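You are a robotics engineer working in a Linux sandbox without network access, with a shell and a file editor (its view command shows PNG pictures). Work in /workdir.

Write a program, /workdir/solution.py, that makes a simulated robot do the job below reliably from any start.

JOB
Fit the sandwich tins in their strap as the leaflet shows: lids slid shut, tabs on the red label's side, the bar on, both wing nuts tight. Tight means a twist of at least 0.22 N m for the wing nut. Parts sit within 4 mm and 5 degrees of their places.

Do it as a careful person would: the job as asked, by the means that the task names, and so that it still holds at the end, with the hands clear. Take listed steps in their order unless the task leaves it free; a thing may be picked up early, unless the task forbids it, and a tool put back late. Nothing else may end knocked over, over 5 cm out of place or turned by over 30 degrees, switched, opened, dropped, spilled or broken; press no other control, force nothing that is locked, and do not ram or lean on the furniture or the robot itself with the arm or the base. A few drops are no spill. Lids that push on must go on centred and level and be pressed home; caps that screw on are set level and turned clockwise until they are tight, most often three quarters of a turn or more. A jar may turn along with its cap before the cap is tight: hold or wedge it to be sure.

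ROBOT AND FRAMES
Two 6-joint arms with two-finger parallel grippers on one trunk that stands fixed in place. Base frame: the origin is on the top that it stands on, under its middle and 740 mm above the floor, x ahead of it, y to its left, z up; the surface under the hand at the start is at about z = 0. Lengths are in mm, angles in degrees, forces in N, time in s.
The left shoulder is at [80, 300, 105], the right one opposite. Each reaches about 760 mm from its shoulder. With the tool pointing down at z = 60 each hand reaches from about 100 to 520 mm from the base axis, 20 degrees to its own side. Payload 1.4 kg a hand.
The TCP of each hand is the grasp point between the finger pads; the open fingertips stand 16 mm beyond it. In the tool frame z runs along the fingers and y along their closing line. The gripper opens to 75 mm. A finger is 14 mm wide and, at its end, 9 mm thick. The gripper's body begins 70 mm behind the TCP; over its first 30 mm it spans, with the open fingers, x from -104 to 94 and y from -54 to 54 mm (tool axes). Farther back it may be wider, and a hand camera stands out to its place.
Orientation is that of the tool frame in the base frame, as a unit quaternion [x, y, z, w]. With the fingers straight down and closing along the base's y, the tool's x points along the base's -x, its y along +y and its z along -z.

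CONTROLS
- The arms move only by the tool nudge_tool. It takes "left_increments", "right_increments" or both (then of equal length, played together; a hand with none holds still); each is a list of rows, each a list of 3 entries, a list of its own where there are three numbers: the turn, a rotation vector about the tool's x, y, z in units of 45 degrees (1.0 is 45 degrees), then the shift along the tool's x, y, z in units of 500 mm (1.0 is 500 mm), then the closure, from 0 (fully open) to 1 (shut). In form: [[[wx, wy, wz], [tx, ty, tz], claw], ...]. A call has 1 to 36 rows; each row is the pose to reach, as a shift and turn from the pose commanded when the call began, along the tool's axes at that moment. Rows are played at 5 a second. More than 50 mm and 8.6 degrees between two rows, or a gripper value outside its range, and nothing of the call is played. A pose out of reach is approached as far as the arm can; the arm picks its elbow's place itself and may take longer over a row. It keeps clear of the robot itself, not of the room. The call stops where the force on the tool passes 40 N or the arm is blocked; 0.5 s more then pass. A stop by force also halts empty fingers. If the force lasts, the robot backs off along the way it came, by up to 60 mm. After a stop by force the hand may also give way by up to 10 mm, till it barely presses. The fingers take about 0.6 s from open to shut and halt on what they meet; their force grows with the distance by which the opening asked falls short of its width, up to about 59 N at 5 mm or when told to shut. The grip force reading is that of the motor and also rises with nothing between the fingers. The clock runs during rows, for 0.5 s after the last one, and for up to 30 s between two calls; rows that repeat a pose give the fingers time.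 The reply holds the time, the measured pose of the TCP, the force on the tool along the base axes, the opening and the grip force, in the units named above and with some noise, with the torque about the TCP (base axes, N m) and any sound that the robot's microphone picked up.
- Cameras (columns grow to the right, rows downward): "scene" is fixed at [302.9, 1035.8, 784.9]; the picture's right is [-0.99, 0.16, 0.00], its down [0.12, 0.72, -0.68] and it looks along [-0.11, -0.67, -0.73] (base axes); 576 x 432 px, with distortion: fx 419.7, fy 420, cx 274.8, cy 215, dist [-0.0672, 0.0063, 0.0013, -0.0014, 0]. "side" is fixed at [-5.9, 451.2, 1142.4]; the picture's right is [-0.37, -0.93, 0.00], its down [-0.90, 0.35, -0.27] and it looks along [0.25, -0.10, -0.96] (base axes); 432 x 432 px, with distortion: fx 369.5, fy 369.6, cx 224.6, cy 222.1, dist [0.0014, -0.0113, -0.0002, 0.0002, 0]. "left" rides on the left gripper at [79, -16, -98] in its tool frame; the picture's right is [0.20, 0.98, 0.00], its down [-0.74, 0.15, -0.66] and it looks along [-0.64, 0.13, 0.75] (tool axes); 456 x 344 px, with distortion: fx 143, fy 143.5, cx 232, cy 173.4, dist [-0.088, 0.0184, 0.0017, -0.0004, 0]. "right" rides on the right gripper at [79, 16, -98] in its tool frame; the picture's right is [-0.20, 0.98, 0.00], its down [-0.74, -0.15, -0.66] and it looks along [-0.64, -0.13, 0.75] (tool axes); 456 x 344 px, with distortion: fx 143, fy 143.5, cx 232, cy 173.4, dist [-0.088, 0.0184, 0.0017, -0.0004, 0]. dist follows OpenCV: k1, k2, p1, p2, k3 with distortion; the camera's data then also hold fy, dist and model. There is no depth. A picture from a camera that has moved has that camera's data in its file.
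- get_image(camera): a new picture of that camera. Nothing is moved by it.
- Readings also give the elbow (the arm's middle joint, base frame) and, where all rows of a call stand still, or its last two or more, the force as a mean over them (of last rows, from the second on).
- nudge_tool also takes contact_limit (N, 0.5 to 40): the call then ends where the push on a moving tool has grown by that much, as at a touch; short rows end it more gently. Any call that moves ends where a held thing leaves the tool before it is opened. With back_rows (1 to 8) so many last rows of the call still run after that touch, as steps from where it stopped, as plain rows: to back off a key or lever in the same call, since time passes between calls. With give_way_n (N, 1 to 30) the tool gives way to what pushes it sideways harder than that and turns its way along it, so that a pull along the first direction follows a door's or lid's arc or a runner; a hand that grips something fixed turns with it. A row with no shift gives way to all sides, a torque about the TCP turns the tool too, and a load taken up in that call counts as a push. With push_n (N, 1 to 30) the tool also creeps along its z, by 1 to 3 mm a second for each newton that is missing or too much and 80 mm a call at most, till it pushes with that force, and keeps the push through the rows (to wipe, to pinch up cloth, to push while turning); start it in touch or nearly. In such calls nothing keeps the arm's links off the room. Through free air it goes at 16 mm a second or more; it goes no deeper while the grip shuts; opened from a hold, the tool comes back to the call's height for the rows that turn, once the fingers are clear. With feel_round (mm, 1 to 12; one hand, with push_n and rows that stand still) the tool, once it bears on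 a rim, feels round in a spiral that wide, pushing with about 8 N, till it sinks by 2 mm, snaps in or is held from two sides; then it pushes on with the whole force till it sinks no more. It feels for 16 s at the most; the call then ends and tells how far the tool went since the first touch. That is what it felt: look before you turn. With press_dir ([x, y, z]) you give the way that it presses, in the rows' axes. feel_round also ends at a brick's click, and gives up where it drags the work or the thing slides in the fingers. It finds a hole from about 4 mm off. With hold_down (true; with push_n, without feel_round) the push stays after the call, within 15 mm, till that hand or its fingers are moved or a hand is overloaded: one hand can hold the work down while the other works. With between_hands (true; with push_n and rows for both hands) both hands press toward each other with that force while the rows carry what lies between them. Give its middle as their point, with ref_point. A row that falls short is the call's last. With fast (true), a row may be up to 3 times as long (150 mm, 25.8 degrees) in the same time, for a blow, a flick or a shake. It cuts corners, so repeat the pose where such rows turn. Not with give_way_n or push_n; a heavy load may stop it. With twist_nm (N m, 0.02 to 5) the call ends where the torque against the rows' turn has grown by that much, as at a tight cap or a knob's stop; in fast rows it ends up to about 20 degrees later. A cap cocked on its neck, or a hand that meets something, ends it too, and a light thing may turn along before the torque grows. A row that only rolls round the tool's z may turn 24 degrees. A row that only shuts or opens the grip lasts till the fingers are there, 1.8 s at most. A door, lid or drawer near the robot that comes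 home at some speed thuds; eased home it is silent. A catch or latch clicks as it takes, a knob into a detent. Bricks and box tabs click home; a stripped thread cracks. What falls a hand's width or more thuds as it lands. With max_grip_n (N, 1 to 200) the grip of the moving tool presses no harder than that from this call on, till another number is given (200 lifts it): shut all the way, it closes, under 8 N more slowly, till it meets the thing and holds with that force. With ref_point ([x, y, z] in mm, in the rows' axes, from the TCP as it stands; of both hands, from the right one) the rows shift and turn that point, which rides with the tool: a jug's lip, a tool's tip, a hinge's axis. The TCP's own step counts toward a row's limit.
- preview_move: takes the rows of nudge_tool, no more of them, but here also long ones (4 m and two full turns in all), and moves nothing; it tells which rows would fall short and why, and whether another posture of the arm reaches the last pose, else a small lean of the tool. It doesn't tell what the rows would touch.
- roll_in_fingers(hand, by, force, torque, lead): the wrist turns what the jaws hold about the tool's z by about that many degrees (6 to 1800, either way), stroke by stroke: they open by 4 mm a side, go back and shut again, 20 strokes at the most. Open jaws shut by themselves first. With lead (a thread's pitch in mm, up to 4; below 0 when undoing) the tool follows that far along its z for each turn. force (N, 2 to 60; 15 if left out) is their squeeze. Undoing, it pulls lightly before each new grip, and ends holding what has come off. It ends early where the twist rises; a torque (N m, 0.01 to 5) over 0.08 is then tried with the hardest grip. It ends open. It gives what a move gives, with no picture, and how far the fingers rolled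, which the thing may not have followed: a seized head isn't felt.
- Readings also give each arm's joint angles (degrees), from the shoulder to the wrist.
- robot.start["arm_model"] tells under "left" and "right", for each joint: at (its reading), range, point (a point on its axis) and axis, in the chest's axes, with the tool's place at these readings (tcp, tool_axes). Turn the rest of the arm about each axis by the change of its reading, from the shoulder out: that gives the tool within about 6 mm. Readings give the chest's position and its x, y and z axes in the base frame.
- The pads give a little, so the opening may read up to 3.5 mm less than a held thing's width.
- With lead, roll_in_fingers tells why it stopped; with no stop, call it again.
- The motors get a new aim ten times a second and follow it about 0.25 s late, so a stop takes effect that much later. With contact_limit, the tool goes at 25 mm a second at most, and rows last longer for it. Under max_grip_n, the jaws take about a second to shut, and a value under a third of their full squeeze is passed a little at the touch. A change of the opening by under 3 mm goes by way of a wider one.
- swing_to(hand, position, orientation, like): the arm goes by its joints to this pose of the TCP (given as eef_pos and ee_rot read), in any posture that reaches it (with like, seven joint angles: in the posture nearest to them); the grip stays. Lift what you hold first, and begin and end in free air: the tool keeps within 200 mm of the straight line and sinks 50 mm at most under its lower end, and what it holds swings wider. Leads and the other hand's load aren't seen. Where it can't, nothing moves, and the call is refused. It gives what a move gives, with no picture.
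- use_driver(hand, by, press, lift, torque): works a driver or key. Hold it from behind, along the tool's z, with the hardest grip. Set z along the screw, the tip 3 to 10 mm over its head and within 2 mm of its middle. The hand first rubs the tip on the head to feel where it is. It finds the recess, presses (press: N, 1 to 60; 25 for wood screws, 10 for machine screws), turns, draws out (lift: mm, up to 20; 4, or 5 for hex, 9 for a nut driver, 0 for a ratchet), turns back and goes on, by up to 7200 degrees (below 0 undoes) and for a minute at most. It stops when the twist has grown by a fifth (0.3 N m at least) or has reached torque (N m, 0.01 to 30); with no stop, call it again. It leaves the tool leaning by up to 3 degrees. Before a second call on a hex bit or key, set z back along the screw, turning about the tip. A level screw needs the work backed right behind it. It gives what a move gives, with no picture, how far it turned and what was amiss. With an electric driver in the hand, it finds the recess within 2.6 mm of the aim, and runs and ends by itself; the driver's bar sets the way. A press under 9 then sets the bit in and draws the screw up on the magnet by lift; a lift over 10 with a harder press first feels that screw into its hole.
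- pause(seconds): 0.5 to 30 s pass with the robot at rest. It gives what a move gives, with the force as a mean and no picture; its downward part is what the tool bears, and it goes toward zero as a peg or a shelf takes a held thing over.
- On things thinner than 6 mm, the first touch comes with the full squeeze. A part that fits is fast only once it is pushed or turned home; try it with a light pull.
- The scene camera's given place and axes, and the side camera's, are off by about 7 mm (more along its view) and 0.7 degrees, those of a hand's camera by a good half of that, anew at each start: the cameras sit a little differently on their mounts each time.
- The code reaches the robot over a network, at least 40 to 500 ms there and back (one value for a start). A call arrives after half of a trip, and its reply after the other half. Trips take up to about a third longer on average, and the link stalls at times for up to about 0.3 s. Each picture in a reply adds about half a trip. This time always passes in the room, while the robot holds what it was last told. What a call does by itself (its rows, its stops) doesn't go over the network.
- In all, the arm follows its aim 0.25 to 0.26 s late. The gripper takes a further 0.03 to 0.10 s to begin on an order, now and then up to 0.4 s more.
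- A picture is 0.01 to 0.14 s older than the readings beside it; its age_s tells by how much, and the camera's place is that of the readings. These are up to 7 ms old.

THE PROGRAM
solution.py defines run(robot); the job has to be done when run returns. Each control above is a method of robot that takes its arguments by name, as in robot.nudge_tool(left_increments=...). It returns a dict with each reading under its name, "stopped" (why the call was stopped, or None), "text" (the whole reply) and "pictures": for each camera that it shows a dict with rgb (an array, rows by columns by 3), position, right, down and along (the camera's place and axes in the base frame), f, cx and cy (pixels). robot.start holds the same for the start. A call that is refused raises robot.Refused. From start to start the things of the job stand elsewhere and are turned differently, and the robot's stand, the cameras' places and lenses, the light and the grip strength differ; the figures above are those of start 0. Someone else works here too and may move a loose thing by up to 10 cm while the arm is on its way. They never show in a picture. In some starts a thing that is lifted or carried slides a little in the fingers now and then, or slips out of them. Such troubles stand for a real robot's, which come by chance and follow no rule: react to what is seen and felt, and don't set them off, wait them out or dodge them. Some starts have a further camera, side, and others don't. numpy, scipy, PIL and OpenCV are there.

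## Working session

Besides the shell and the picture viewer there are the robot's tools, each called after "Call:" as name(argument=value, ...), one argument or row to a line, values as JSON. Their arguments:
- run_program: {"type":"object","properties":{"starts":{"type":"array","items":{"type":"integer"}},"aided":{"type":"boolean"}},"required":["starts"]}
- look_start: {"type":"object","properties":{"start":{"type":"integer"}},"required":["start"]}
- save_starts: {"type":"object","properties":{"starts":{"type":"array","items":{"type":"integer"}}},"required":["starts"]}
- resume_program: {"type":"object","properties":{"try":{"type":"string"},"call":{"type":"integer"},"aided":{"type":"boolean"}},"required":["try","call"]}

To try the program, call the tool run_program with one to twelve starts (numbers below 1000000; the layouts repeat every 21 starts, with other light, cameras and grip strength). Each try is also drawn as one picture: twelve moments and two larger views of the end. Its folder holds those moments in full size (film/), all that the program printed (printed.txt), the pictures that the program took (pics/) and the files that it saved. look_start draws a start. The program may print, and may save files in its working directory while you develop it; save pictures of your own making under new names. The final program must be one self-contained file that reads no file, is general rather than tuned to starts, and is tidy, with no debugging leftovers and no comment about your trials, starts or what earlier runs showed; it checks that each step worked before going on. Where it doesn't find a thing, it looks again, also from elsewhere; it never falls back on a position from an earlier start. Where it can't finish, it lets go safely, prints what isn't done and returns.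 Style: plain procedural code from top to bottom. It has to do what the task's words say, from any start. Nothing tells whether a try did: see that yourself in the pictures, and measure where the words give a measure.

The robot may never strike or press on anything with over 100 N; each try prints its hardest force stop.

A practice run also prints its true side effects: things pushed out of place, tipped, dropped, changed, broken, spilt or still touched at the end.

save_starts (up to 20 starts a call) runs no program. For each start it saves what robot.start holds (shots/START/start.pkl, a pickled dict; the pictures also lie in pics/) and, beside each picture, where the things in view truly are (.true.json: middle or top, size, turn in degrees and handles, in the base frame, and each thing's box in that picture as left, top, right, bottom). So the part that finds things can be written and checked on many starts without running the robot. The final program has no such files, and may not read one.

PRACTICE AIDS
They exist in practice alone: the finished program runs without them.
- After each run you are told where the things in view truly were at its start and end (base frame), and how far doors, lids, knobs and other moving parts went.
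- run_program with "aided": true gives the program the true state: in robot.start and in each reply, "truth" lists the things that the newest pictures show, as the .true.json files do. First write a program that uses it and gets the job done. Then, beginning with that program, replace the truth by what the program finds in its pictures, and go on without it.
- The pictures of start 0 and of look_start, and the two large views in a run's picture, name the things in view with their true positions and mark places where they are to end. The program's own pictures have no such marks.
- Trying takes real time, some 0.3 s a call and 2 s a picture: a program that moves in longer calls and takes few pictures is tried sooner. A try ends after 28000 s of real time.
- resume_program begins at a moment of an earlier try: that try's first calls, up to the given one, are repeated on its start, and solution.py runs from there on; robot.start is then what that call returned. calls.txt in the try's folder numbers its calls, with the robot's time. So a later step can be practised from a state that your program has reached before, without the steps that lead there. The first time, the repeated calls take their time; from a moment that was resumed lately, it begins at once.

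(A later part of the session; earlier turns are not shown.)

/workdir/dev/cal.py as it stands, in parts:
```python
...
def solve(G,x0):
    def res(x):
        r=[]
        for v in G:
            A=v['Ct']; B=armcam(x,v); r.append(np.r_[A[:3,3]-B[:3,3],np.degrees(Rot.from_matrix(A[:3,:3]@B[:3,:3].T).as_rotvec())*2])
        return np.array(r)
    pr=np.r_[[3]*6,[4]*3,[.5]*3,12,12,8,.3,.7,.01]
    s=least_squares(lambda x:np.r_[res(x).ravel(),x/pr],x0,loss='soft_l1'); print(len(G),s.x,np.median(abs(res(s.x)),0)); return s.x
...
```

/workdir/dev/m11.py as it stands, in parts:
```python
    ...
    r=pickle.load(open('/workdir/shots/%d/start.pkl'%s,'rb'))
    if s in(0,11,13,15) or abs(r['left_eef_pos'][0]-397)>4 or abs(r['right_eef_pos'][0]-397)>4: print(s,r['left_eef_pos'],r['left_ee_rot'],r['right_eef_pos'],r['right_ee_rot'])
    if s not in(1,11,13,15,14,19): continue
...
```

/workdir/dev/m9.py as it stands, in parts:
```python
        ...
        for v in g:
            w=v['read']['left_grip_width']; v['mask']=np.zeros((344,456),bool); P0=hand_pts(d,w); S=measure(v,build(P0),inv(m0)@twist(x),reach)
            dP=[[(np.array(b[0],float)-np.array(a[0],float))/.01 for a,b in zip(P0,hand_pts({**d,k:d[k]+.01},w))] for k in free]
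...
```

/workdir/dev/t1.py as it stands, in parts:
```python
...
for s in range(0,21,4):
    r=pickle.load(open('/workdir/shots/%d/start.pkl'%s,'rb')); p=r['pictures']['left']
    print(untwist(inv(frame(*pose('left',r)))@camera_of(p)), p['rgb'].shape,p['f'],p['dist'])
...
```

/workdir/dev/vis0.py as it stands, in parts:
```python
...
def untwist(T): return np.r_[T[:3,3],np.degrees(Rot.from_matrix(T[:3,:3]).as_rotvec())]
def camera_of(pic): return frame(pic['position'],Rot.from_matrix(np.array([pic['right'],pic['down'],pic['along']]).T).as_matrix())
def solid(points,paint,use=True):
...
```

```bash
mkdir -p /workdir/src; cd /workdir/src; cat > a_base.py <<'E'
"""Fit four sandwich tins in their strap: tins, sliding lids, locking bar, wing nuts.

The left arm does the work and its hand camera does the seeing. Models of the parts are
fitted to the edges in each picture, and one Kalman filter keeps the poses of all parts
together with the errors of the arm's readings. Lengths are in mm, angles in degrees,
poses are 4 x 4 matrices. The strap, the tins and the lids share their axes: x is the way
that a lid slides on (away from the red label), y runs along the strap and z is up.
"""
from itertools import product

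import cv2
import numpy as np
from scipy.spatial import ConvexHull
from scipy.spatial.transform import Rotation

S = {}  # what is known during a run: the robot, its readings, the things and their errors


# ---------------------------------------------------------------- poses

X, Y, Z = 0, 1, 2


def shift(x=0.0, y=0.0, z=0.0):
    pose = np.eye(4)
    pose[:3, 3] = x, y, z
    return pose


def turn(axis, angle):
    pose = np.eye(4)
    i, j = (axis + 1) % 3, (axis + 2) % 3
    pose[i, i] = pose[j, j] = np.cos(np.radians(angle))
    pose[j, i] = np.sin(np.radians(angle))
    pose[i, j] = -pose[j, i]
    return pose


def frame(position, axes):
    pose = shift(*position)
    pose[:3, :3] = axes
    return pose


def inverse(pose):
    return frame(-pose[:3, :3].T @ pose[:3, 3], pose[:3, :3].T)


def carry(pose, points):
    return np.asarray(points, float) @ pose[:3, :3].T + pose[:3, 3]


def twist(step):
    """The pose made of a shift (first three numbers) and a rotation vector (last three)."""
    return frame(step[:3], Rotation.from_rotvec(np.radians(step[3:])).as_matrix())


def step_between(a, b):
    """The twist that leads from pose a to pose b, in the axes of a."""
    pose = inverse(a) @ b
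    return np.r_[pose[:3, 3], np.degrees(Rotation.from_matrix(pose[:3, :3]).as_rotvec())]


def gap_between(a, b):
    step = step_between(a, b)
    return np.linalg.norm(step[:3]), np.linalg.norm(step[3:])


def adjoint(pose):
    """Takes a small twist in the axes of the pose to the axes in which the pose is given."""
    axes = pose[:3, :3]
    lever = np.radians(np.cross(pose[:3, 3], axes.T).T)
    return np.block([[axes, lever], [np.zeros((3, 3)), axes]])


def heading(pose):
    return np.degrees(np.arctan2(pose[1, 0], pose[0, 0]))


def pointing(yaw, tilt=0.0):
    """Fingers down with the camera behind them, leaning out by tilt toward the heading yaw."""
    return turn(Z, yaw) @ turn(Y, 180 - tilt)


# ---------------------------------------------------------------- the left arm

FOOT = shift(60, 300, 0)
UPPER_ARM, FOREARM, BEND = 264.0, 252.25, 13.76
WRIST_TO_TOOL = shift(44, 0, 166.3)
MOUNT = twist([78.5, -16.2, -97.5, -34.35, -27.89, 74.75])
JOINT_RANGE = np.array([[-148, -88, 22, -88, 2, -118], [173, 118, 175, 88, 178, 118]])

# The arm's unknowns: the zeros of its joints, their play, its stand (height, two leans) and its sag.
ZEROS, PLAY, STAND, SAG = slice(0, 6), slice(6, 12), slice(12, 15), slice(15, 17)
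ARM_SPREAD = np.r_[0, 2, 2, 3, 2.5, 2.5, np.full(6, 0.2), 6, 0.4, 0.8, 0.6, 0.6]


def links(joints):
    """Poses of the shoulder, the elbow, the wrist and the tool."""
    shoulder = FOOT @ turn(Z, -joints[0]) @ shift(20, 0, 105) @ turn(Y, joints[1])
    elbow = shoulder @ shift(z=UPPER_ARM) @ turn(Y, joints[2] - BEND)
    wrist = elbow @ shift(z=FOREARM) @ turn(Y, joints[3] + BEND)
    tool = wrist @ shift(z=74) @ turn(X, 90 - joints[4]) @ turn(Z, -joints[5]) @ WRIST_TO_TOOL
    return shoulder, elbow, wrist, tool


def solve_joints(tool):
    """Joint angles of a faultless arm for this pose; beyond its reach, those with a straight elbow."""
    wrist = inverse(FOOT) @ tool @ inverse(WRIST_TO_TOOL)
    azimuth = np.degrees(np.arctan2(wrist[1, 3], wrist[0, 3]))
    wrist = turn(Z, -azimuth) @ wrist
    side = np.degrees(np.arcsin(np.clip(wrist[1, 2], -1, 1)))
    pitch = np.degrees(np.arctan2(wrist[0, 2], wrist[2, 2])) % 360
    out = wrist[0, 3] - 20 - 74 * np.sin(np.radians(pitch))
    up = wrist[2, 3] - 105 - 74 * np.cos(np.radians(pitch))
    fold = np.arccos(np.clip((out**2 + up**2 - UPPER_ARM**2 - FOREARM**2) / (2 * UPPER_ARM * FOREARM), -1, 1))
    lean = np.degrees(np.arctan2(out, up) - np.arctan2(FOREARM * np.sin(fold), UPPER_ARM + FOREARM * np.cos(fold)))
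    elbow = np.degrees(fold) + BEND
    roll = heading(turn(X, side) @ turn(Y, -pitch) @ wrist)
    return np.array([-azimuth, lean, elbow, pitch - lean - elbow, 90 + side, -roll])


def joint_errors(joints, arm):
    upper, fore = np.sin(np.radians([joints[1], joints[1] + joints[2] - BEND]))
    return arm[ZEROS] + arm[PLAY] + np.r_[0, arm[SAG] * [upper + fore - 1, fore - 1], 0, 0, 0]


def stand(arm):
    height, roll, pitch = arm[STAND]
    return FOOT @ shift(z=height) @ turn(X, roll) @ turn(Y, pitch) @ inverse(FOOT)


def tool_at(joints, arm=None):
    """Where the tool truly is when the joints read so."""
    arm = S["arm"] if arm is None else arm
    return stand(arm) @ links(joints + joint_errors(joints, arm))[3]


def joints_for(tool):
    """What the joints read when the tool truly has this pose."""
    true = solve_joints(inverse(stand(S["arm"])) @ tool)
    return true - joint_errors(true - S["arm"][ZEROS], S["arm"])


def joint_room(tool):
    """Degrees left to the nearest end of a joint's range; below zero the pose is out of reach."""
    joints = joints_for(tool)
    return min((joints - JOINT_RANGE[0]).min(), (JOINT_RANGE[1] - joints).min())


# ---------------------------------------------------------------- shapes

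WOOD, DARK, RED, BRASS, GREY, BLUE, STEEL, BLACK = range(8)
POCKETS = (-123, -41, 41, 123)
STUDS = (-180, 180)
STUD_TOP, POST_TOP, BAR_THICKNESS = 77.0, 52.4, 8.0
TIN_SEAT, TIN_HEIGHT, LID_SEAT, REST_TOP = 2.0, 48.0, 43.3, 14.0

# Which way brightness, redness and blueness change across an edge from one paint to another.
CONTRAST = np.zeros((8, 8, 3))
for darker, lighter, change in [
        (DARK, WOOD, (1, .5, -.5)), (BLACK, WOOD, (1, .5, -.5)), (GREY, WOOD, (0, .6, -1)), (DARK, GREY, (1, 0, 0)),
        (WOOD, RED, (-.3, 1, 0)), (DARK, RED, (0, 1, 0)), (GREY, RED, (-.3, 1, 0)),
        (WOOD, BRASS, (-.4, .3, -1)), (DARK, BRASS, (0, .5, -1)), (GREY, BRASS, (-.3, .5, -1)),
        (WOOD, BLUE, (-.5, -1, 1)), (DARK, BLUE, (0, -1, 1)), (GREY, BLUE, (-.5, -1, 1)), (BRASS, BLUE, (0, -1, 1))]:
    CONTRAST[darker, lighter] = change
    CONTRAST[lighter, darker] = np.negative(change)


def box(x0, x1, y0, y1, z0, z1):
    return list(product((x0, x1), (y0, y1), (z0, z1)))


def rod(y, *rings):
    angles = np.radians(np.arange(0, 360, 22.5))
    return [(radius * np.cos(a), y + radius * np.sin(a), z) for radius, z in rings for a in angles]


def rounded(length, width, z):
    return [(a * (length - u), b * (width - v), z)
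            for a, b in product((-1, 1), repeat=2) for u, v in ((0, 2.8), (.85, .85), (2.8, 0))]


def make_shape(pieces, spacing=1.5):
    """Convex pieces (corners, paint) as solids, with points strung along all of their edges."""
    solids, strung = [], []
    for corners, paint in pieces:
        corners = np.array(corners, float)
        hull = ConvexHull(corners)
        middle = corners.mean(0)
        solids.append(dict(planes=np.unique(hull.equations.round(6), axis=0), paint=paint, middle=middle,
                           radius=np.linalg.norm(corners - middle, axis=1).max()))
        for face, corner in product(range(len(hull.simplices)), range(3)):
            other = hull.neighbors[face, corner]
            normals = hull.equations[[face, other], :3]
            if other > face and normals[0] @ normals[1] < .99999:
                a, b = corners[np.delete(hull.simplices[face], corner)]
                count = int(np.ceil(np.linalg.norm(b - a) / spacing))
                points = a + np.outer(np.arange(count) + .5, b - a) / count
                strung.append(np.c_[points, np.tile(np.r_[(b - a) / count, normals.ravel()], (count, 1))])
    points, along, normal_a, normal_b = np.split(np.vstack(strung), 4, axis=1)
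    return dict(solids=solids, points=points, along=along, normals=(normal_a, normal_b))


def strap_pieces():
    pieces = [(box(-53.8, -49.6, -45, 45, 2.5, 23.4), RED)]
    for s in (-1, 1):
        pieces += [(box(s * 49.9, s * 52.7, -192, 192, 0, 22.7), DARK),
                   (box(s * 21.7, s * 38.3, -192, 192, 0, TIN_SEAT), DARK),
                   (box(-49.9, 49.9, s * 168.1, s * 192, 2, 6), DARK),
                   (rod(s * 180, (6.9, 3), (6.9, POST_TOP)), DARK),
                   (rod(s * 180, (2.6, 50), (2.6, 75), (1.7, STUD_TOP)), STEEL)]
        pieces += [(box(-49.9, 49.9, y + s * 24, y + s * 26.6, 2, 19.9), DARK) for y in POCKETS]
    return pieces


def tin_pieces():
    pieces = [(rounded(47.3, 21.3, 0) + rounded(48.3, 22.3, 1.5) + rounded(50, 24.5, TIN_HEIGHT), BRASS)]
    for s in (-1, 1):
        lip = product((-1, 1), ((50, 23), (50, 26), (43, 28)), (45.5, TIN_HEIGHT))
        pieces.append(([(a * x, s * y, z) for a, (x, y), z in lip], BRASS))
    return pieces


def lid_pieces():
    pieces = [(box(-50, 50, -30.5, 30.5, 5.2, 7.5), GREY),
              (box(-47.3, -19.9, -1.9, 1.9, 6.5, 21) + box(-43.3, -23.9, -1.9, 1.9, 21, 25), RED),
              (box(-52, -50, -20, 20, 0, 7.5), GREY)]
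    return pieces + [(box(-50, 40, s * 25.1, s * 30.5, 0, 6.2), GREY) for s in (-1, 1)]


def nut_pieces():
    wing = ((6, .5), (17.5, 10), (17.5, 18.4), (15, 21), (9, 18), (6, 8))
    wings = [([(x, s * y, z) for x in (-1.9, 1.9) for y, z in wing], STEEL) for s in (-1, 1)]
    return wings + [(rod(0, (7.5, 0), (7.25, 8.4)), STEEL)]


def finger_pieces(width):
    pieces = []
    for s in (-1, 1):
        tip, knee, root, foot = (
            box(x0, x1, s * (width / 2 + y0), s * (width / 2 + y1), z, z) for x0, x1, y0, y1, z in (
                (-6.7, 6.5, 0, 2.3, 16), (-28.9, 6.5, .6, 7, -10.3), (-66.6, 5.6, 3.4, 25.3, -52.7),
                (-66.6, 5.6, 4, 22.8, -61.8)))
        pieces += [(tip + knee, BLACK), (knee + root + foot, BLACK)]
    return pieces + [(box(-45, 5.6, width / 2 - 34, width / 2 + 23.5, -68, -61.8), BLACK)]


SHAPES = dict(
    strap=make_shape(strap_pieces()), tin=make_shape(tin_pieces()), lid=make_shape(lid_pieces()),
    bar=make_shape([(box(-10.8, 10.8, -192, 192, 0, BAR_THICKNESS), BLUE)]), nut=make_shape(nut_pieces(), 1),
    gripper=make_shape([(box(-104, 6, -50, 50, -160, -66), BLACK)], 5))
E
cat > b_see.py <<'E'


# ---------------------------------------------------------------- the things and their errors

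COUNTS = dict(strap=1, leaflet=1, tin=4, lid=4, bar=1, nut=2)
ON_TABLE = np.array([1, 1, 0, 0, 0, .6])  # the ways in which a thing that stands can be off


def set_up(robot):
    kinds = ["camera"] + [kind for kind, count in COUNTS.items() for _ in range(count)]
    things = [dict(kind=kind, parent=None, pose=None, drift=np.zeros(6), done=False,
                   errors=slice(len(ARM_SPREAD) + 6 * i, len(ARM_SPREAD) + 6 * i + 6)) for i, kind in enumerate(kinds)]
    S.clear()
    S.update(robot=robot, hand=dict(kind="hand"), camera=things[0], strap=things[1], things=things[1:], grip=0.0,
             arm=np.zeros(len(ARM_SPREAD)), spread=np.diag(np.r_[ARM_SPREAD, np.zeros(6 * len(things))] ** 2))
    note_reply(robot.start)
    S["looked_from"] = S["joints"]
    put(S["camera"], S["hand"], MOUNT, (3, 3, 3, .4, .4, .4))


def read_pose(reply, hand="left"):
    return frame(reply[hand + "_eef_pos"], Rotation.from_quat(reply[hand + "_ee_rot"]).as_matrix())


def note_reply(reply):
    S.update(reply=reply, joints=solve_joints(read_pose(reply)), width=reply["left_grip_width"])


def known(*kinds):
    return [t for t in S["things"] if t["pose"] is not None and (not kinds or t["kind"] in kinds)]


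def put(thing, parent, pose, spread, drift=0.0):
    """Note that a thing sits so on its parent (None is the table), give or take the spread."""
    errors = thing["errors"]
    thing.update(parent=parent, pose=pose, drift=np.zeros(6) + drift)
    S["spread"][errors, :] = S["spread"][:, errors] = 0
    doubt(thing, spread)


def doubt(thing, spread):
    S["spread"][thing["errors"], thing["errors"]] += np.diag(np.square(spread, dtype=float))


def place_of(thing):
    if thing is None:
        return np.eye(4)
    if thing is S["hand"]:
        return tool_at(S["joints"])
    return place_of(thing["parent"]) @ thing["pose"]


def sway(thing):
    """The twist of a thing, in the table's axes, for each of the filter's unknowns."""
    rates = np.zeros((6, len(S["spread"])))
    if thing is S["hand"]:
        back = inverse(place_of(thing))
        for i, change in enumerate(np.eye(len(ARM_SPREAD)) * 1e-3):
            moved = tool_at(S["joints"], S["arm"] + change) @ back
            rates[:, i] = np.r_[moved[:3, 3], np.degrees(moved[[2, 0, 1], [1, 2, 0]])] * 1e3
    elif thing is not None:
        rates += sway(thing["parent"])
        rates[:, thing["errors"]] += adjoint(place_of(thing))
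    return rates


def correct(change):
    S["arm"] = S["arm"] + change[:len(ARM_SPREAD)]
    for thing in [S["camera"]] + known():
        thing["pose"] = thing["pose"] @ twist(change[thing["errors"]])


def forget_play():
    """The joints' play changes as the arm moves."""
    kept = np.ones(len(S["spread"]))
    kept[PLAY] = .85 * np.exp(-np.abs(S["joints"] - S["looked_from"]).max() / 20)
    S["arm"] = S["arm"] * kept[:len(ARM_SPREAD)]
    S["spread"] = S["spread"] * np.outer(kept, kept)
    S["spread"][PLAY, PLAY] += np.diag((1 - kept[PLAY] ** 2) * ARM_SPREAD[PLAY] ** 2)
    S["looked_from"] = S["joints"]


# ---------------------------------------------------------------- fitting shapes to pictures

FIT_STAGES = ((12, (7, 5, 3.5, 2.5)), (6, (2.5, 1.8, 1.2)), (3, (1, .7)))  # px: reach, then blurs
GOOD_FIT, ENOUGH_EDGE = .55, 8


def take_picture():
    picture = dict(S["robot"].get_image(camera="left")["pictures"]["left"])
    axes = Rotation.from_matrix(np.transpose([picture["right"], picture["down"], picture["along"]])).as_matrix()
    colours = cv2.cvtColor(np.float32(picture["rgb"]) / 255, cv2.COLOR_RGB2YCrCb) * np.float32([255, 400, 400])
    S["joints"] = solve_joints(frame(picture["position"], axes) @ inverse(MOUNT))
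    picture.update(joints=S["joints"], fingers=make_shape(finger_pieces(S["width"]), 1),
                   colours=cv2.GaussianBlur(colours, (0, 0), .5))
    return picture


def project(picture, points):
    k1, k2, p1, p2 = picture["dist"][:4]
    depth = np.maximum(points[..., 2], 1.0)
    x, y = points[..., 0] / depth, points[..., 1] / depth
    r2 = x * x + y * y
    radial = 1 + k1 * r2 + k2 * r2 * r2
    return np.stack([picture["f"] * (x * radial + 2 * p1 * x * y + p2 * (r2 + 2 * x * x)) + picture["cx"],
                     picture["fy"] * (y * radial + 2 * p2 * x * y + p1 * (r2 + 2 * y * y)) + picture["cy"]], -1)


def in_picture(picture, points, border=4):
    pixels = project(picture, points)
    limit = np.array(picture["rgb"].shape[1::-1]) - 1 - border
    return (points[..., 2] > 10) & ((pixels > border) & (pixels < limit)).all(-1)


def cast_rays(scene, rays):
    """Depth, paint and surface normal of what unit rays from the camera meet first."""
    depth, paint, normal = np.full(len(rays), 1e4), np.zeros(len(rays), int), np.zeros((len(rays), 3))
    for shape, pose in scene:
        eye = inverse(pose)[:3, 3]
        for solid in shape["solids"]:
            middle = carry(pose, solid["middle"])
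            tangent = middle @ middle - solid["radius"] ** 2
            near = np.flatnonzero(rays @ middle > (np.sqrt(tangent) if tangent > 0 else -1e9))
            normals = solid["planes"][:, :3] @ pose[:3, :3].T
            slope = rays[near] @ normals.T + 1e-12
            meets = -(solid["planes"] @ np.r_[eye, 1]) / slope
            entries = np.where(slope < 0, meets, -1e9)
            entry = entries.max(1)
            hit = (0 < entry) & (entry < np.where(slope > 0, meets, 1e9).min(1)) & (entry < depth[near])
            depth[near[hit]], paint[near[hit]] = entry[hit], solid["paint"]
            normal[near[hit]] = normals[entries[hit].argmax(1)]
    return depth, paint, normal


def outline(picture, shape, pose):
    """Points about 3 px apart on the edges that face the camera, and their directions, in its axes."""
    to_eye = inverse(pose)[:3, 3] - shape["points"]
    a, b = shape["normals"]
    faces_a, faces_b = (to_eye * a).sum(1) > 0, (to_eye * b).sum(1) > 0
    shown = (faces_a != faces_b) | (faces_a & ((a * b).sum(1) < .6))
    points, along = carry(pose, shape["points"][shown]), shape["along"][shown] @ pose[:3, :3].T
    inside = in_picture(picture, points)
    points, along = points[inside], along[inside]
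    run = np.cumsum(np.linalg.norm(project(picture, points + along) - project(picture, points), axis=1))
    chosen = np.diff(run // 3, prepend=0) > 0
    return points[chosen], along[chosen]


def expected_edges(picture, things):
    """The edge points of these things that nothing hides, with what should show on their two sides."""
    view = inverse(place_of(S["camera"]))
    hand = view @ place_of(S["hand"])
    parts = {id(t): (SHAPES[t["kind"]], view @ place_of(t)) for t in known(*SHAPES)}
    parts[id(S["hand"])] = (picture["fingers"], hand)
    outlines = [outline(picture, *parts[id(t)]) for t in things]
    owner = np.repeat(np.arange(len(things)), [len(points) for points, _ in outlines])
    points, along = (np.vstack(part) for part in zip(*outlines))
    pixels = project(picture, points)
    tangent = project(picture, points + .01 * along) - pixels
    across = tangent[:, ::-1] * (-1, 1) / np.linalg.norm(tangent, axis=1, keepdims=True)
    sideways = np.cross(points, along)
    sideways /= np.linalg.norm(sideways, axis=1, keepdims=True)
    gain = ((project(picture, points + .01 * sideways) - pixels) * across).sum(1, keepdims=True) / .01
    rays = np.vstack([points + offset * sideways / gain for offset in (-2.5, -.15, .15, 2.5)])
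    scene = list(parts.values()) + [(SHAPES["gripper"], hand)]
    depth, paint, normal = cast_rays(scene, rays / np.linalg.norm(rays, axis=1, keepdims=True))
    depth, paint, normal = depth.reshape(4, -1), paint.reshape(4, -1), normal.reshape(4, -1, 3)
    changes = (paint[1:] != paint[:-1]) | ((paint[1:] != WOOD) & ((normal[1:] * normal[:-1]).sum(2) < .6))
    distance = np.linalg.norm(points, axis=1)
    seen = changes[1] & (np.abs(depth[1:3].min(0) - distance) < .6 + .008 * distance)
    weight = np.where(paint[1] != paint[2], 1, .25) * np.where(changes[0] | changes[2], .4, 1)
    rates = np.c_[sideways * gain, np.radians(np.cross(points, sideways * gain))]
    edges = dict(owner=owner, pixels=pixels, across=across, rates=rates, weight=weight,
                 contrast=CONTRAST[paint[1], paint[2]])
    return {name: values[seen] for name, values in edges.items()}


def search_edges(picture, edges, reach):
    """Offsets and credit of the three strongest edges that the picture shows across each expected one."""
    offsets = np.arange(-reach - 1, reach + 1.1, .5)
    profile = 0
    for sidestep in (-1, 0, 1):
        start = edges["pixels"] + sidestep * edges["across"][:, ::-1] * (1, -1)
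        path = np.float32(start[:, None] + offsets[:, None] * edges["across"][:, None])
        profile = profile + cv2.remap(picture["colours"], path, None, cv2.INTER_CUBIC, None, cv2.BORDER_REPLICATE) / 3
    change = profile[:, 2:] - profile[:, :-2]
    size = np.linalg.norm(change, axis=2) * np.where((change * edges["contrast"][:, None]).sum(2) >= 0, 1, .1)
    before, here, after = size[:, :-2], size[:, 1:-1], size[:, 2:]
    strength = np.where((here > before) & (here >= after), here, 0)
    place = offsets[2:-2] + .25 * (before - after) / np.minimum(before - 2 * here + after, -1e-6)
    best = np.argsort(-strength, 1)[:, :3]
    place, strength = np.take_along_axis(place, best, 1), np.take_along_axis(strength, best, 1)
    return np.clip(place, -reach, reach), np.minimum(strength / 12, 1) ** 2 * np.sqrt(strength / (strength[:, :1] + 1e-6))


def fit_shapes(picture, things):
    """Correct the filter by the edges of these things. Gives the share of each one's edges that was
    found, or None for a thing that hardly shows."""
    prior, total = S["spread"], np.zeros(len(S["spread"]))
    for reach, blurs in FIT_STAGES:
        edges = expected_edges(picture, things)
        if not len(edges["owner"]):
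            return [None] * len(things)
        place, credit = search_edges(picture, edges, reach)
        to_view, camera = adjoint(inverse(place_of(S["camera"]))), sway(S["camera"])
        rates = np.zeros((len(place), len(total)))
        for i, thing in enumerate(things):
            own = edges["owner"] == i
            rates[own] = edges["rates"][own] @ (to_view @ (sway(thing) - camera))
        unsure = np.maximum(1.5 * np.sqrt(np.abs(((rates @ prior) * rates).sum(1))), .7)
        change = np.zeros(len(total))
        for blur in np.repeat(blurs, 3):
            blur = np.minimum(blur, unsure)
            miss = place - (rates @ change)[:, None]
            likely = credit * np.exp(-.5 * (miss / blur[:, None]) ** 2)
            found = edges["weight"] * likely.sum(1) / (likely.sum(1) + .15)
            weighted = rates.T * (found / (2 * blur) ** 2)
            after = np.linalg.solve(np.eye(len(total)) + prior @ (weighted @ rates), prior)
            target = (likely * miss).sum(1) / (likely.sum(1) + 1e-9) + rates @ (total + change)
            change = after @ (weighted @ target) - total
        correct(change)
        total += change
    S["spread"] = (after + after.T) / 2
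    expected, found = (np.bincount(edges["owner"], w, len(things)) for w in (edges["weight"], found))
    return [f / e if e >= ENOUGH_EDGE else None for f, e in zip(found, expected)]


def remember():
    return S["arm"], S["spread"].copy(), [dict(t) for t in [S["camera"]] + S["things"]]


def recall(memory):
    S.update(arm=memory[0], spread=memory[1].copy())
    for thing, before in zip([S["camera"]] + S["things"], memory[2]):
        thing.update(before)


def match(picture, things=None):
    """Fit the things to a picture, leaving out those that are not where they are expected.
    Each one's "fit" then tells the share of its edges that was found, or is None if it hardly shows."""
    S["joints"] = picture["joints"]
    forget_play()
    things = things or known(*SHAPES)
    for thing in known():
        doubt(thing, thing["drift"])
        thing["fit"] = None
    memory, shares = remember(), []
    while things:
        fits = list(zip(things, fit_shapes(picture, things)))
        shares += fits
        missing = [share for _, share in fits if share is not None and share < GOOD_FIT]
        if not missing:
            break
        things = [t for t, share in fits if share is not None and share > min(min(missing) + .15, GOOD_FIT)]
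        recall(memory)
    for thing, share in shares:
        thing["fit"] = share


def fits(thing):
    return (thing["fit"] or 0) >= GOOD_FIT
E
```

```text
(no output)
```

```bash
cd /workdir/src; cat > /workdir/dev/cover.py <<'E'
import sys,pickle,time
exec(open('/workdir/src/a_base.py').read()); exec(open('/workdir/src/b_see.py').read())
class R: start=pickle.load(open('/workdir/shots/0/start.pkl','rb'))
set_up(R); pic=dict(R.start['pictures']['left'])
fing=make_shape(finger_pieces(75),1)
g=np.stack(np.meshgrid(np.arange(900,-200,-6),np.arange(1050,-400,-6),indexing='ij'),-1); g=np.c_[g.reshape(-1,2),np.full(g.shape[0]*g.shape[1],8)]; sh=(184,242)
def cover(T):
    V=inverse(T@MOUNT); Q=carry(V,g); ok=in_picture(pic,Q,8)
    d,p,n=cast_rays([(fing,inverse(MOUNT)),(SHAPES['gripper'],inverse(MOUNT))],Q/np.linalg.norm(Q,axis=1)[:,None])
    a=project(pic,Q+V[:3,0])-project(pic,Q); b=project(pic,Q+V[:3,1])-project(pic,Q)
    res=np.sqrt(abs(a[:,0]*b[:,1]-a[:,1]*b[:,0]))
    return np.where(ok&(p==0),res,0).reshape(sh)
def P(az,r,z,tilt,roll): return FOOT@turn(Z,az)@shift(r,0,z)@pointing(0,tilt)@turn(Z,roll)
sets=[[P(0,280,170,5,0)],[P(0,300,215,28,0)],[P(0,270,170,5,90)],[P(0,270,170,5,-90)],[P(0,200,170,0,0)],[P(0,260,165,0,60)],
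 [P(a,280,170,5,0) for a in(-60,-30,0,30,60,90)],[P(a,270,170,5,90) for a in(-75,-45,-15,15,45,75)],[P(a,300,200,22,0) for a in(-60,-30,0,30,60,90)]]
ims=[]
for s in sets:
    c=np.max([cover(T) for T in s],0); print([round(joint_room(T)) for T in s],joints_for(s[0]).round())
    im=cv2.applyColorMap(np.uint8(np.clip(c/.8,0,1)*255),cv2.COLORMAP_JET); im=cv2.resize(im,None,fx=2,fy=2,interpolation=0)
    for r in(110,300,500,700): cv2.circle(im,(int((1050-300)/3),int((900-60)/3)),int(r/3),(255,255,255),1)
    ims.append(im)
cv2.imwrite('/workdir/view/a.png',np.vstack([np.hstack(ims[i:i+3]) for i in(0,3,6)]))
E
OMP_NUM_THREADS=1 python3 /workdir/dev/cover.py
```

```text
[6] [-0.  8. 86. 82. 90. -0.]
[21] [-0. -7. 92. 67. 90. -0.]
[7] [ 10.  -3.  98.  81.  91. -80.]
[7] [-10.  -3.  98.  81.  89.  80.]
[2] [-0. -5. 99. 86. 90. -0.]
[3] [  8.   3.  92.  85.  90. -52.]
[6, 6, 6, 6, 6, 6] [60.  8. 86. 82. 90. -0.]
[7, 7, 7, 7, 7, 7] [ 85.  -3.  98.  81.  91. -80.]
[18, 18, 18, 18, 18, 18] [60. -2. 90. 70. 90.  0.]
```

View /workdir/view/a.png

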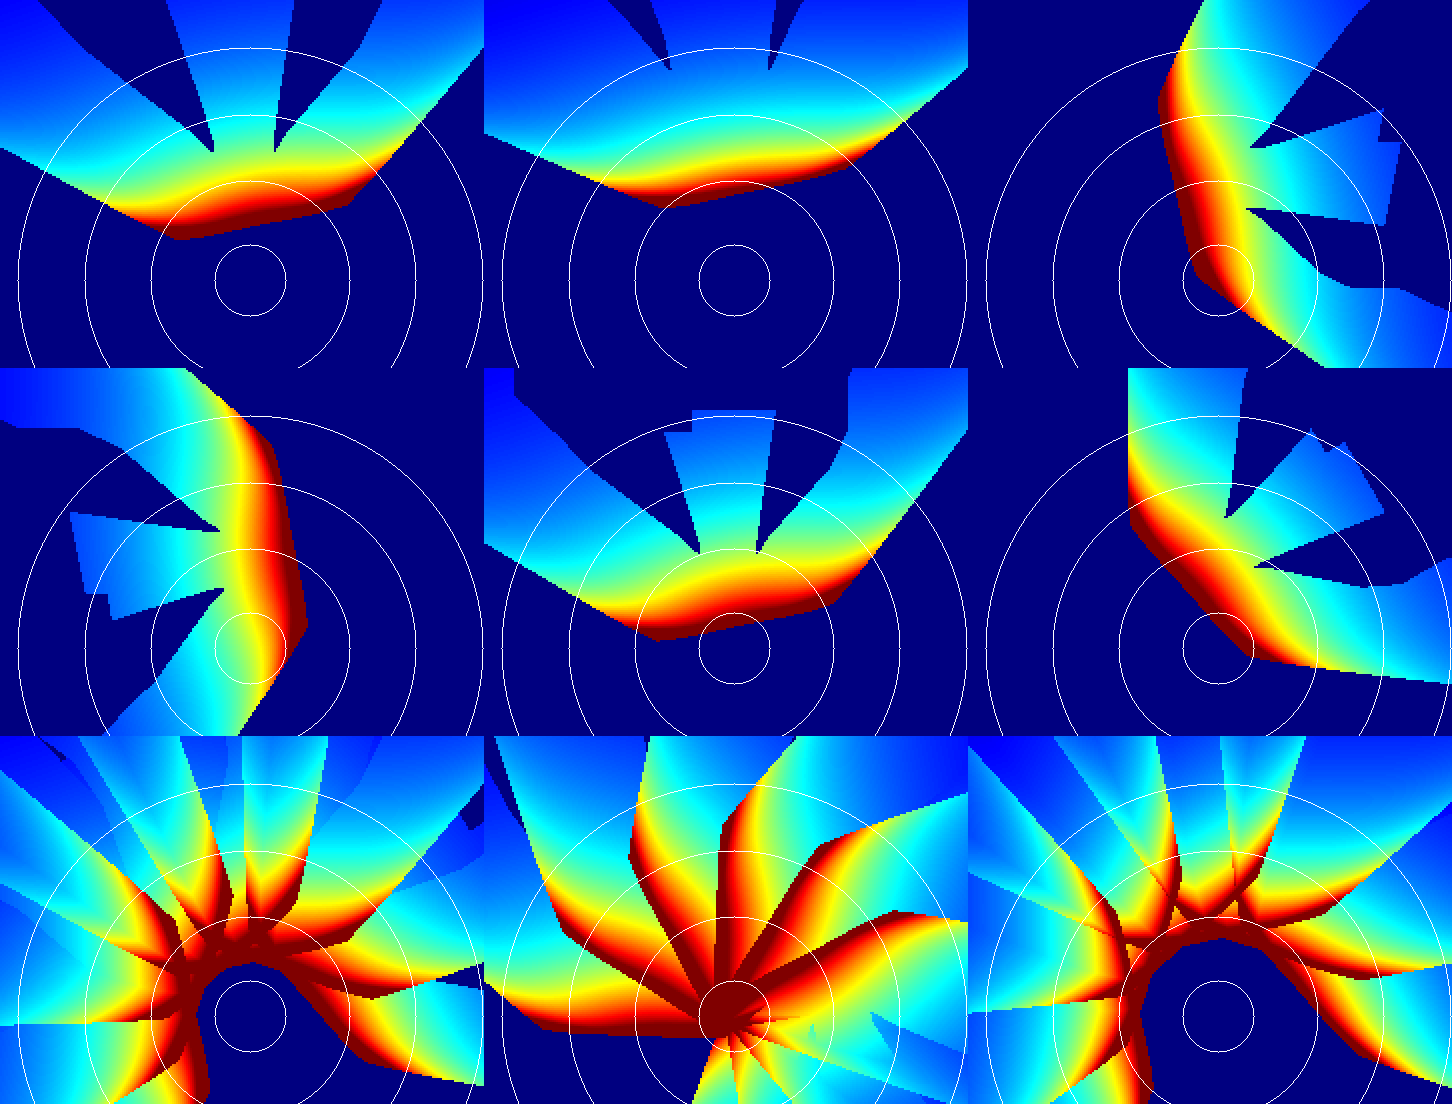

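```bash
cd /workdir/src; cat > d_move.py <<'E'


# ---------------------------------------------------------------- moving

FULL_OPENING = 75.0
ROW_LENGTH, ROW_TURN = 35.0, 7.0


def send(poses, hand="left", **options):
    """Play rows that lead from the pose as it reads through these poses. Gives why it stopped, or None."""
    for first in range(0, len(poses), 36):
        start = links(S["joints"])[3] if hand == "left" else read_pose(S["reply"], hand)
        if first:
            start = poses[first - 1]
        rows, before = [], np.zeros(3)
        for pose in poses[first:first + 36]:
            step = step_between(start, pose)
            angle = np.linalg.norm(step[3:])
            before = step[3:] * (1 - 360 / angle if angle > 90 and step[3:] @ before < 0 else 1)
            rows.append([list(before / 45), list(step[:3] / 500), S["grip"] if hand == "left" else 0.0])
        note_reply(S["robot"].nudge_tool(**{hand + "_increments": rows}, **options))
        if S["reply"]["stopped"]:
            break
    return S["reply"]["stopped"]


def straight(start, end, length=ROW_LENGTH):
    """Poses along a straight line, without the first."""
    step = step_between(start, end)
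    distance, angle = gap_between(start, end)
    count = int(max(distance / length, angle / ROW_TURN)) + 1
    return [start @ twist(step * k / count) for k in range(1, count + 1)]


def swing(start, end):
    """Poses that the tool passes when all joints turn evenly, without the first."""
    first, last = joints_for(start), joints_for(end)
    count = int(np.abs(last - first).max() / ROW_TURN) + 1
    while True:
        poses = [tool_at(joints) for joints in np.linspace(first, last, count + 1)]
        steps = np.max([gap_between(a, b) for a, b in zip(poses, poses[1:])], axis=0)
        excess = (steps / (ROW_LENGTH, ROW_TURN)).max()
        if excess <= 1:
            return poses[1:]
        count = int(count * excess) + 1


def follow(poses, **options):
    """Lead the tool truly through these poses. Gives why it stopped, or None."""
    return send([links(joints_for(pose))[3] for pose in poses], **options)


def here():
    return place_of(S["hand"])


def set_opening(width, **options):
    S["grip"] = float(np.clip(1 - width / FULL_OPENING, 0, 1))
    send([links(S["joints"])[3]] * 3, **options)


def overlook(azimuth, reach=230, roll=0):
    """A pose well above everything on the table."""
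    return FOOT @ turn(Z, azimuth) @ shift(reach, 0, 172) @ pointing(0, 5) @ turn(Z, roll)


SURVEY = ([overlook(azimuth) for azimuth in (-55, -20, 15, 50, 85)]
          + [overlook(azimuth, 270, 90) for azimuth in (60, 30, 0, -30, -60)])


def park_right_arm():
    parked = shift(60, -300, 190) @ turn(Z, -15) @ shift(230) @ pointing(0, 10)
    send(straight(read_pose(S["reply"], "right"), parked), hand="right")
E
cat > /workdir/dev/wrap.py <<'E'

# ---- development only
import pickle, time, base64, zlib, traceback
CALLS=[]; MARKS=[]
np.set_printoptions(precision=2,suppress=True,linewidth=200)
def slim(r):
    r=dict(r); r['pictures']={c:{k:v for k,v in p.items() if k!='rgb'} for c,p in r.get('pictures',{}).items()}; r.pop('arm_model',None); return r
class Logged:
    def __init__(s,robot): s.r=robot; s.start=robot.start; s.Refused=robot.Refused; CALLS.append(('start',{},slim(robot.start),None))
    def __getattr__(s,name):
        def call(**kw):
            state=snapshot()
            r=getattr(s.r,name)(**kw); CALLS.append((name,kw,slim(r),state))
            if 'truth' in r: S['truth']=r['truth']
            if name!='get_image':
                notes=[l for l in r['text'].split('\n') if l and not l.startswith(('clock','left_','right_','chest','left joints','right joints'))]
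                if notes or r['stopped']: print('   #%d'%(len(CALLS)-1),r['stopped'],notes)
            return r
        return call
def snapshot():
    return pickle.dumps({k:v for k,v in S.items() if k not in('robot','reply','truth','pictures','wood_map')})
def dump(): pickle.dump(CALLS,open('log.pkl','wb'))
def say(*a): print('#%d'%(len(CALLS)-1),*a)
E
cat > /workdir/dev/y1.py <<'E'
def run(robot):
    try:
        set_up(Logged(robot)); take_picture(); park_right_arm(); say(S['reply']['right_eef_pos'])
        follow(swing(here(),FOOT@shift(270,0,200)@pointing(0,20)) if joints_for(here())[0]>-40 else swing(here(),overlook(60)))
        set_opening(30); take_picture(); set_opening(75); take_picture()
        for pose in SURVEY:
            follow(swing(here(),pose)); take_picture()
        rng=np.random.default_rng(int(abs(robot.start['left_eef_pos'][2])*10))
        for k in range(5):
            goal=FOOT@turn(Z,rng.uniform(-30,10))@shift(rng.uniform(190,330),0,rng.uniform(125,135))@pointing(0,rng.uniform(0,15))@turn(Z,rng.uniform(-40,40))
            follow(swing(here(),goal)); say('go',step_between(goal,here()))
            for i in range(3): follow([goal]); say('  fix',step_between(goal,here()))
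            for j in range(4):
                goal=shift(z=-4)@goal; follow(straight(here(),goal,2),**({'contact_limit':4} if k%2 else {})); say('  down',step_between(goal,here()),S['reply']['left_wrist_force'])
        take_picture()
    finally: dump()
E
cat a_base.py b_see.py d_move.py ../dev/wrap.py ../dev/y1.py > ../solution.py; cd ..; python3 -c "exec(open('solution.py').read())"
```

```text
(no output)
```

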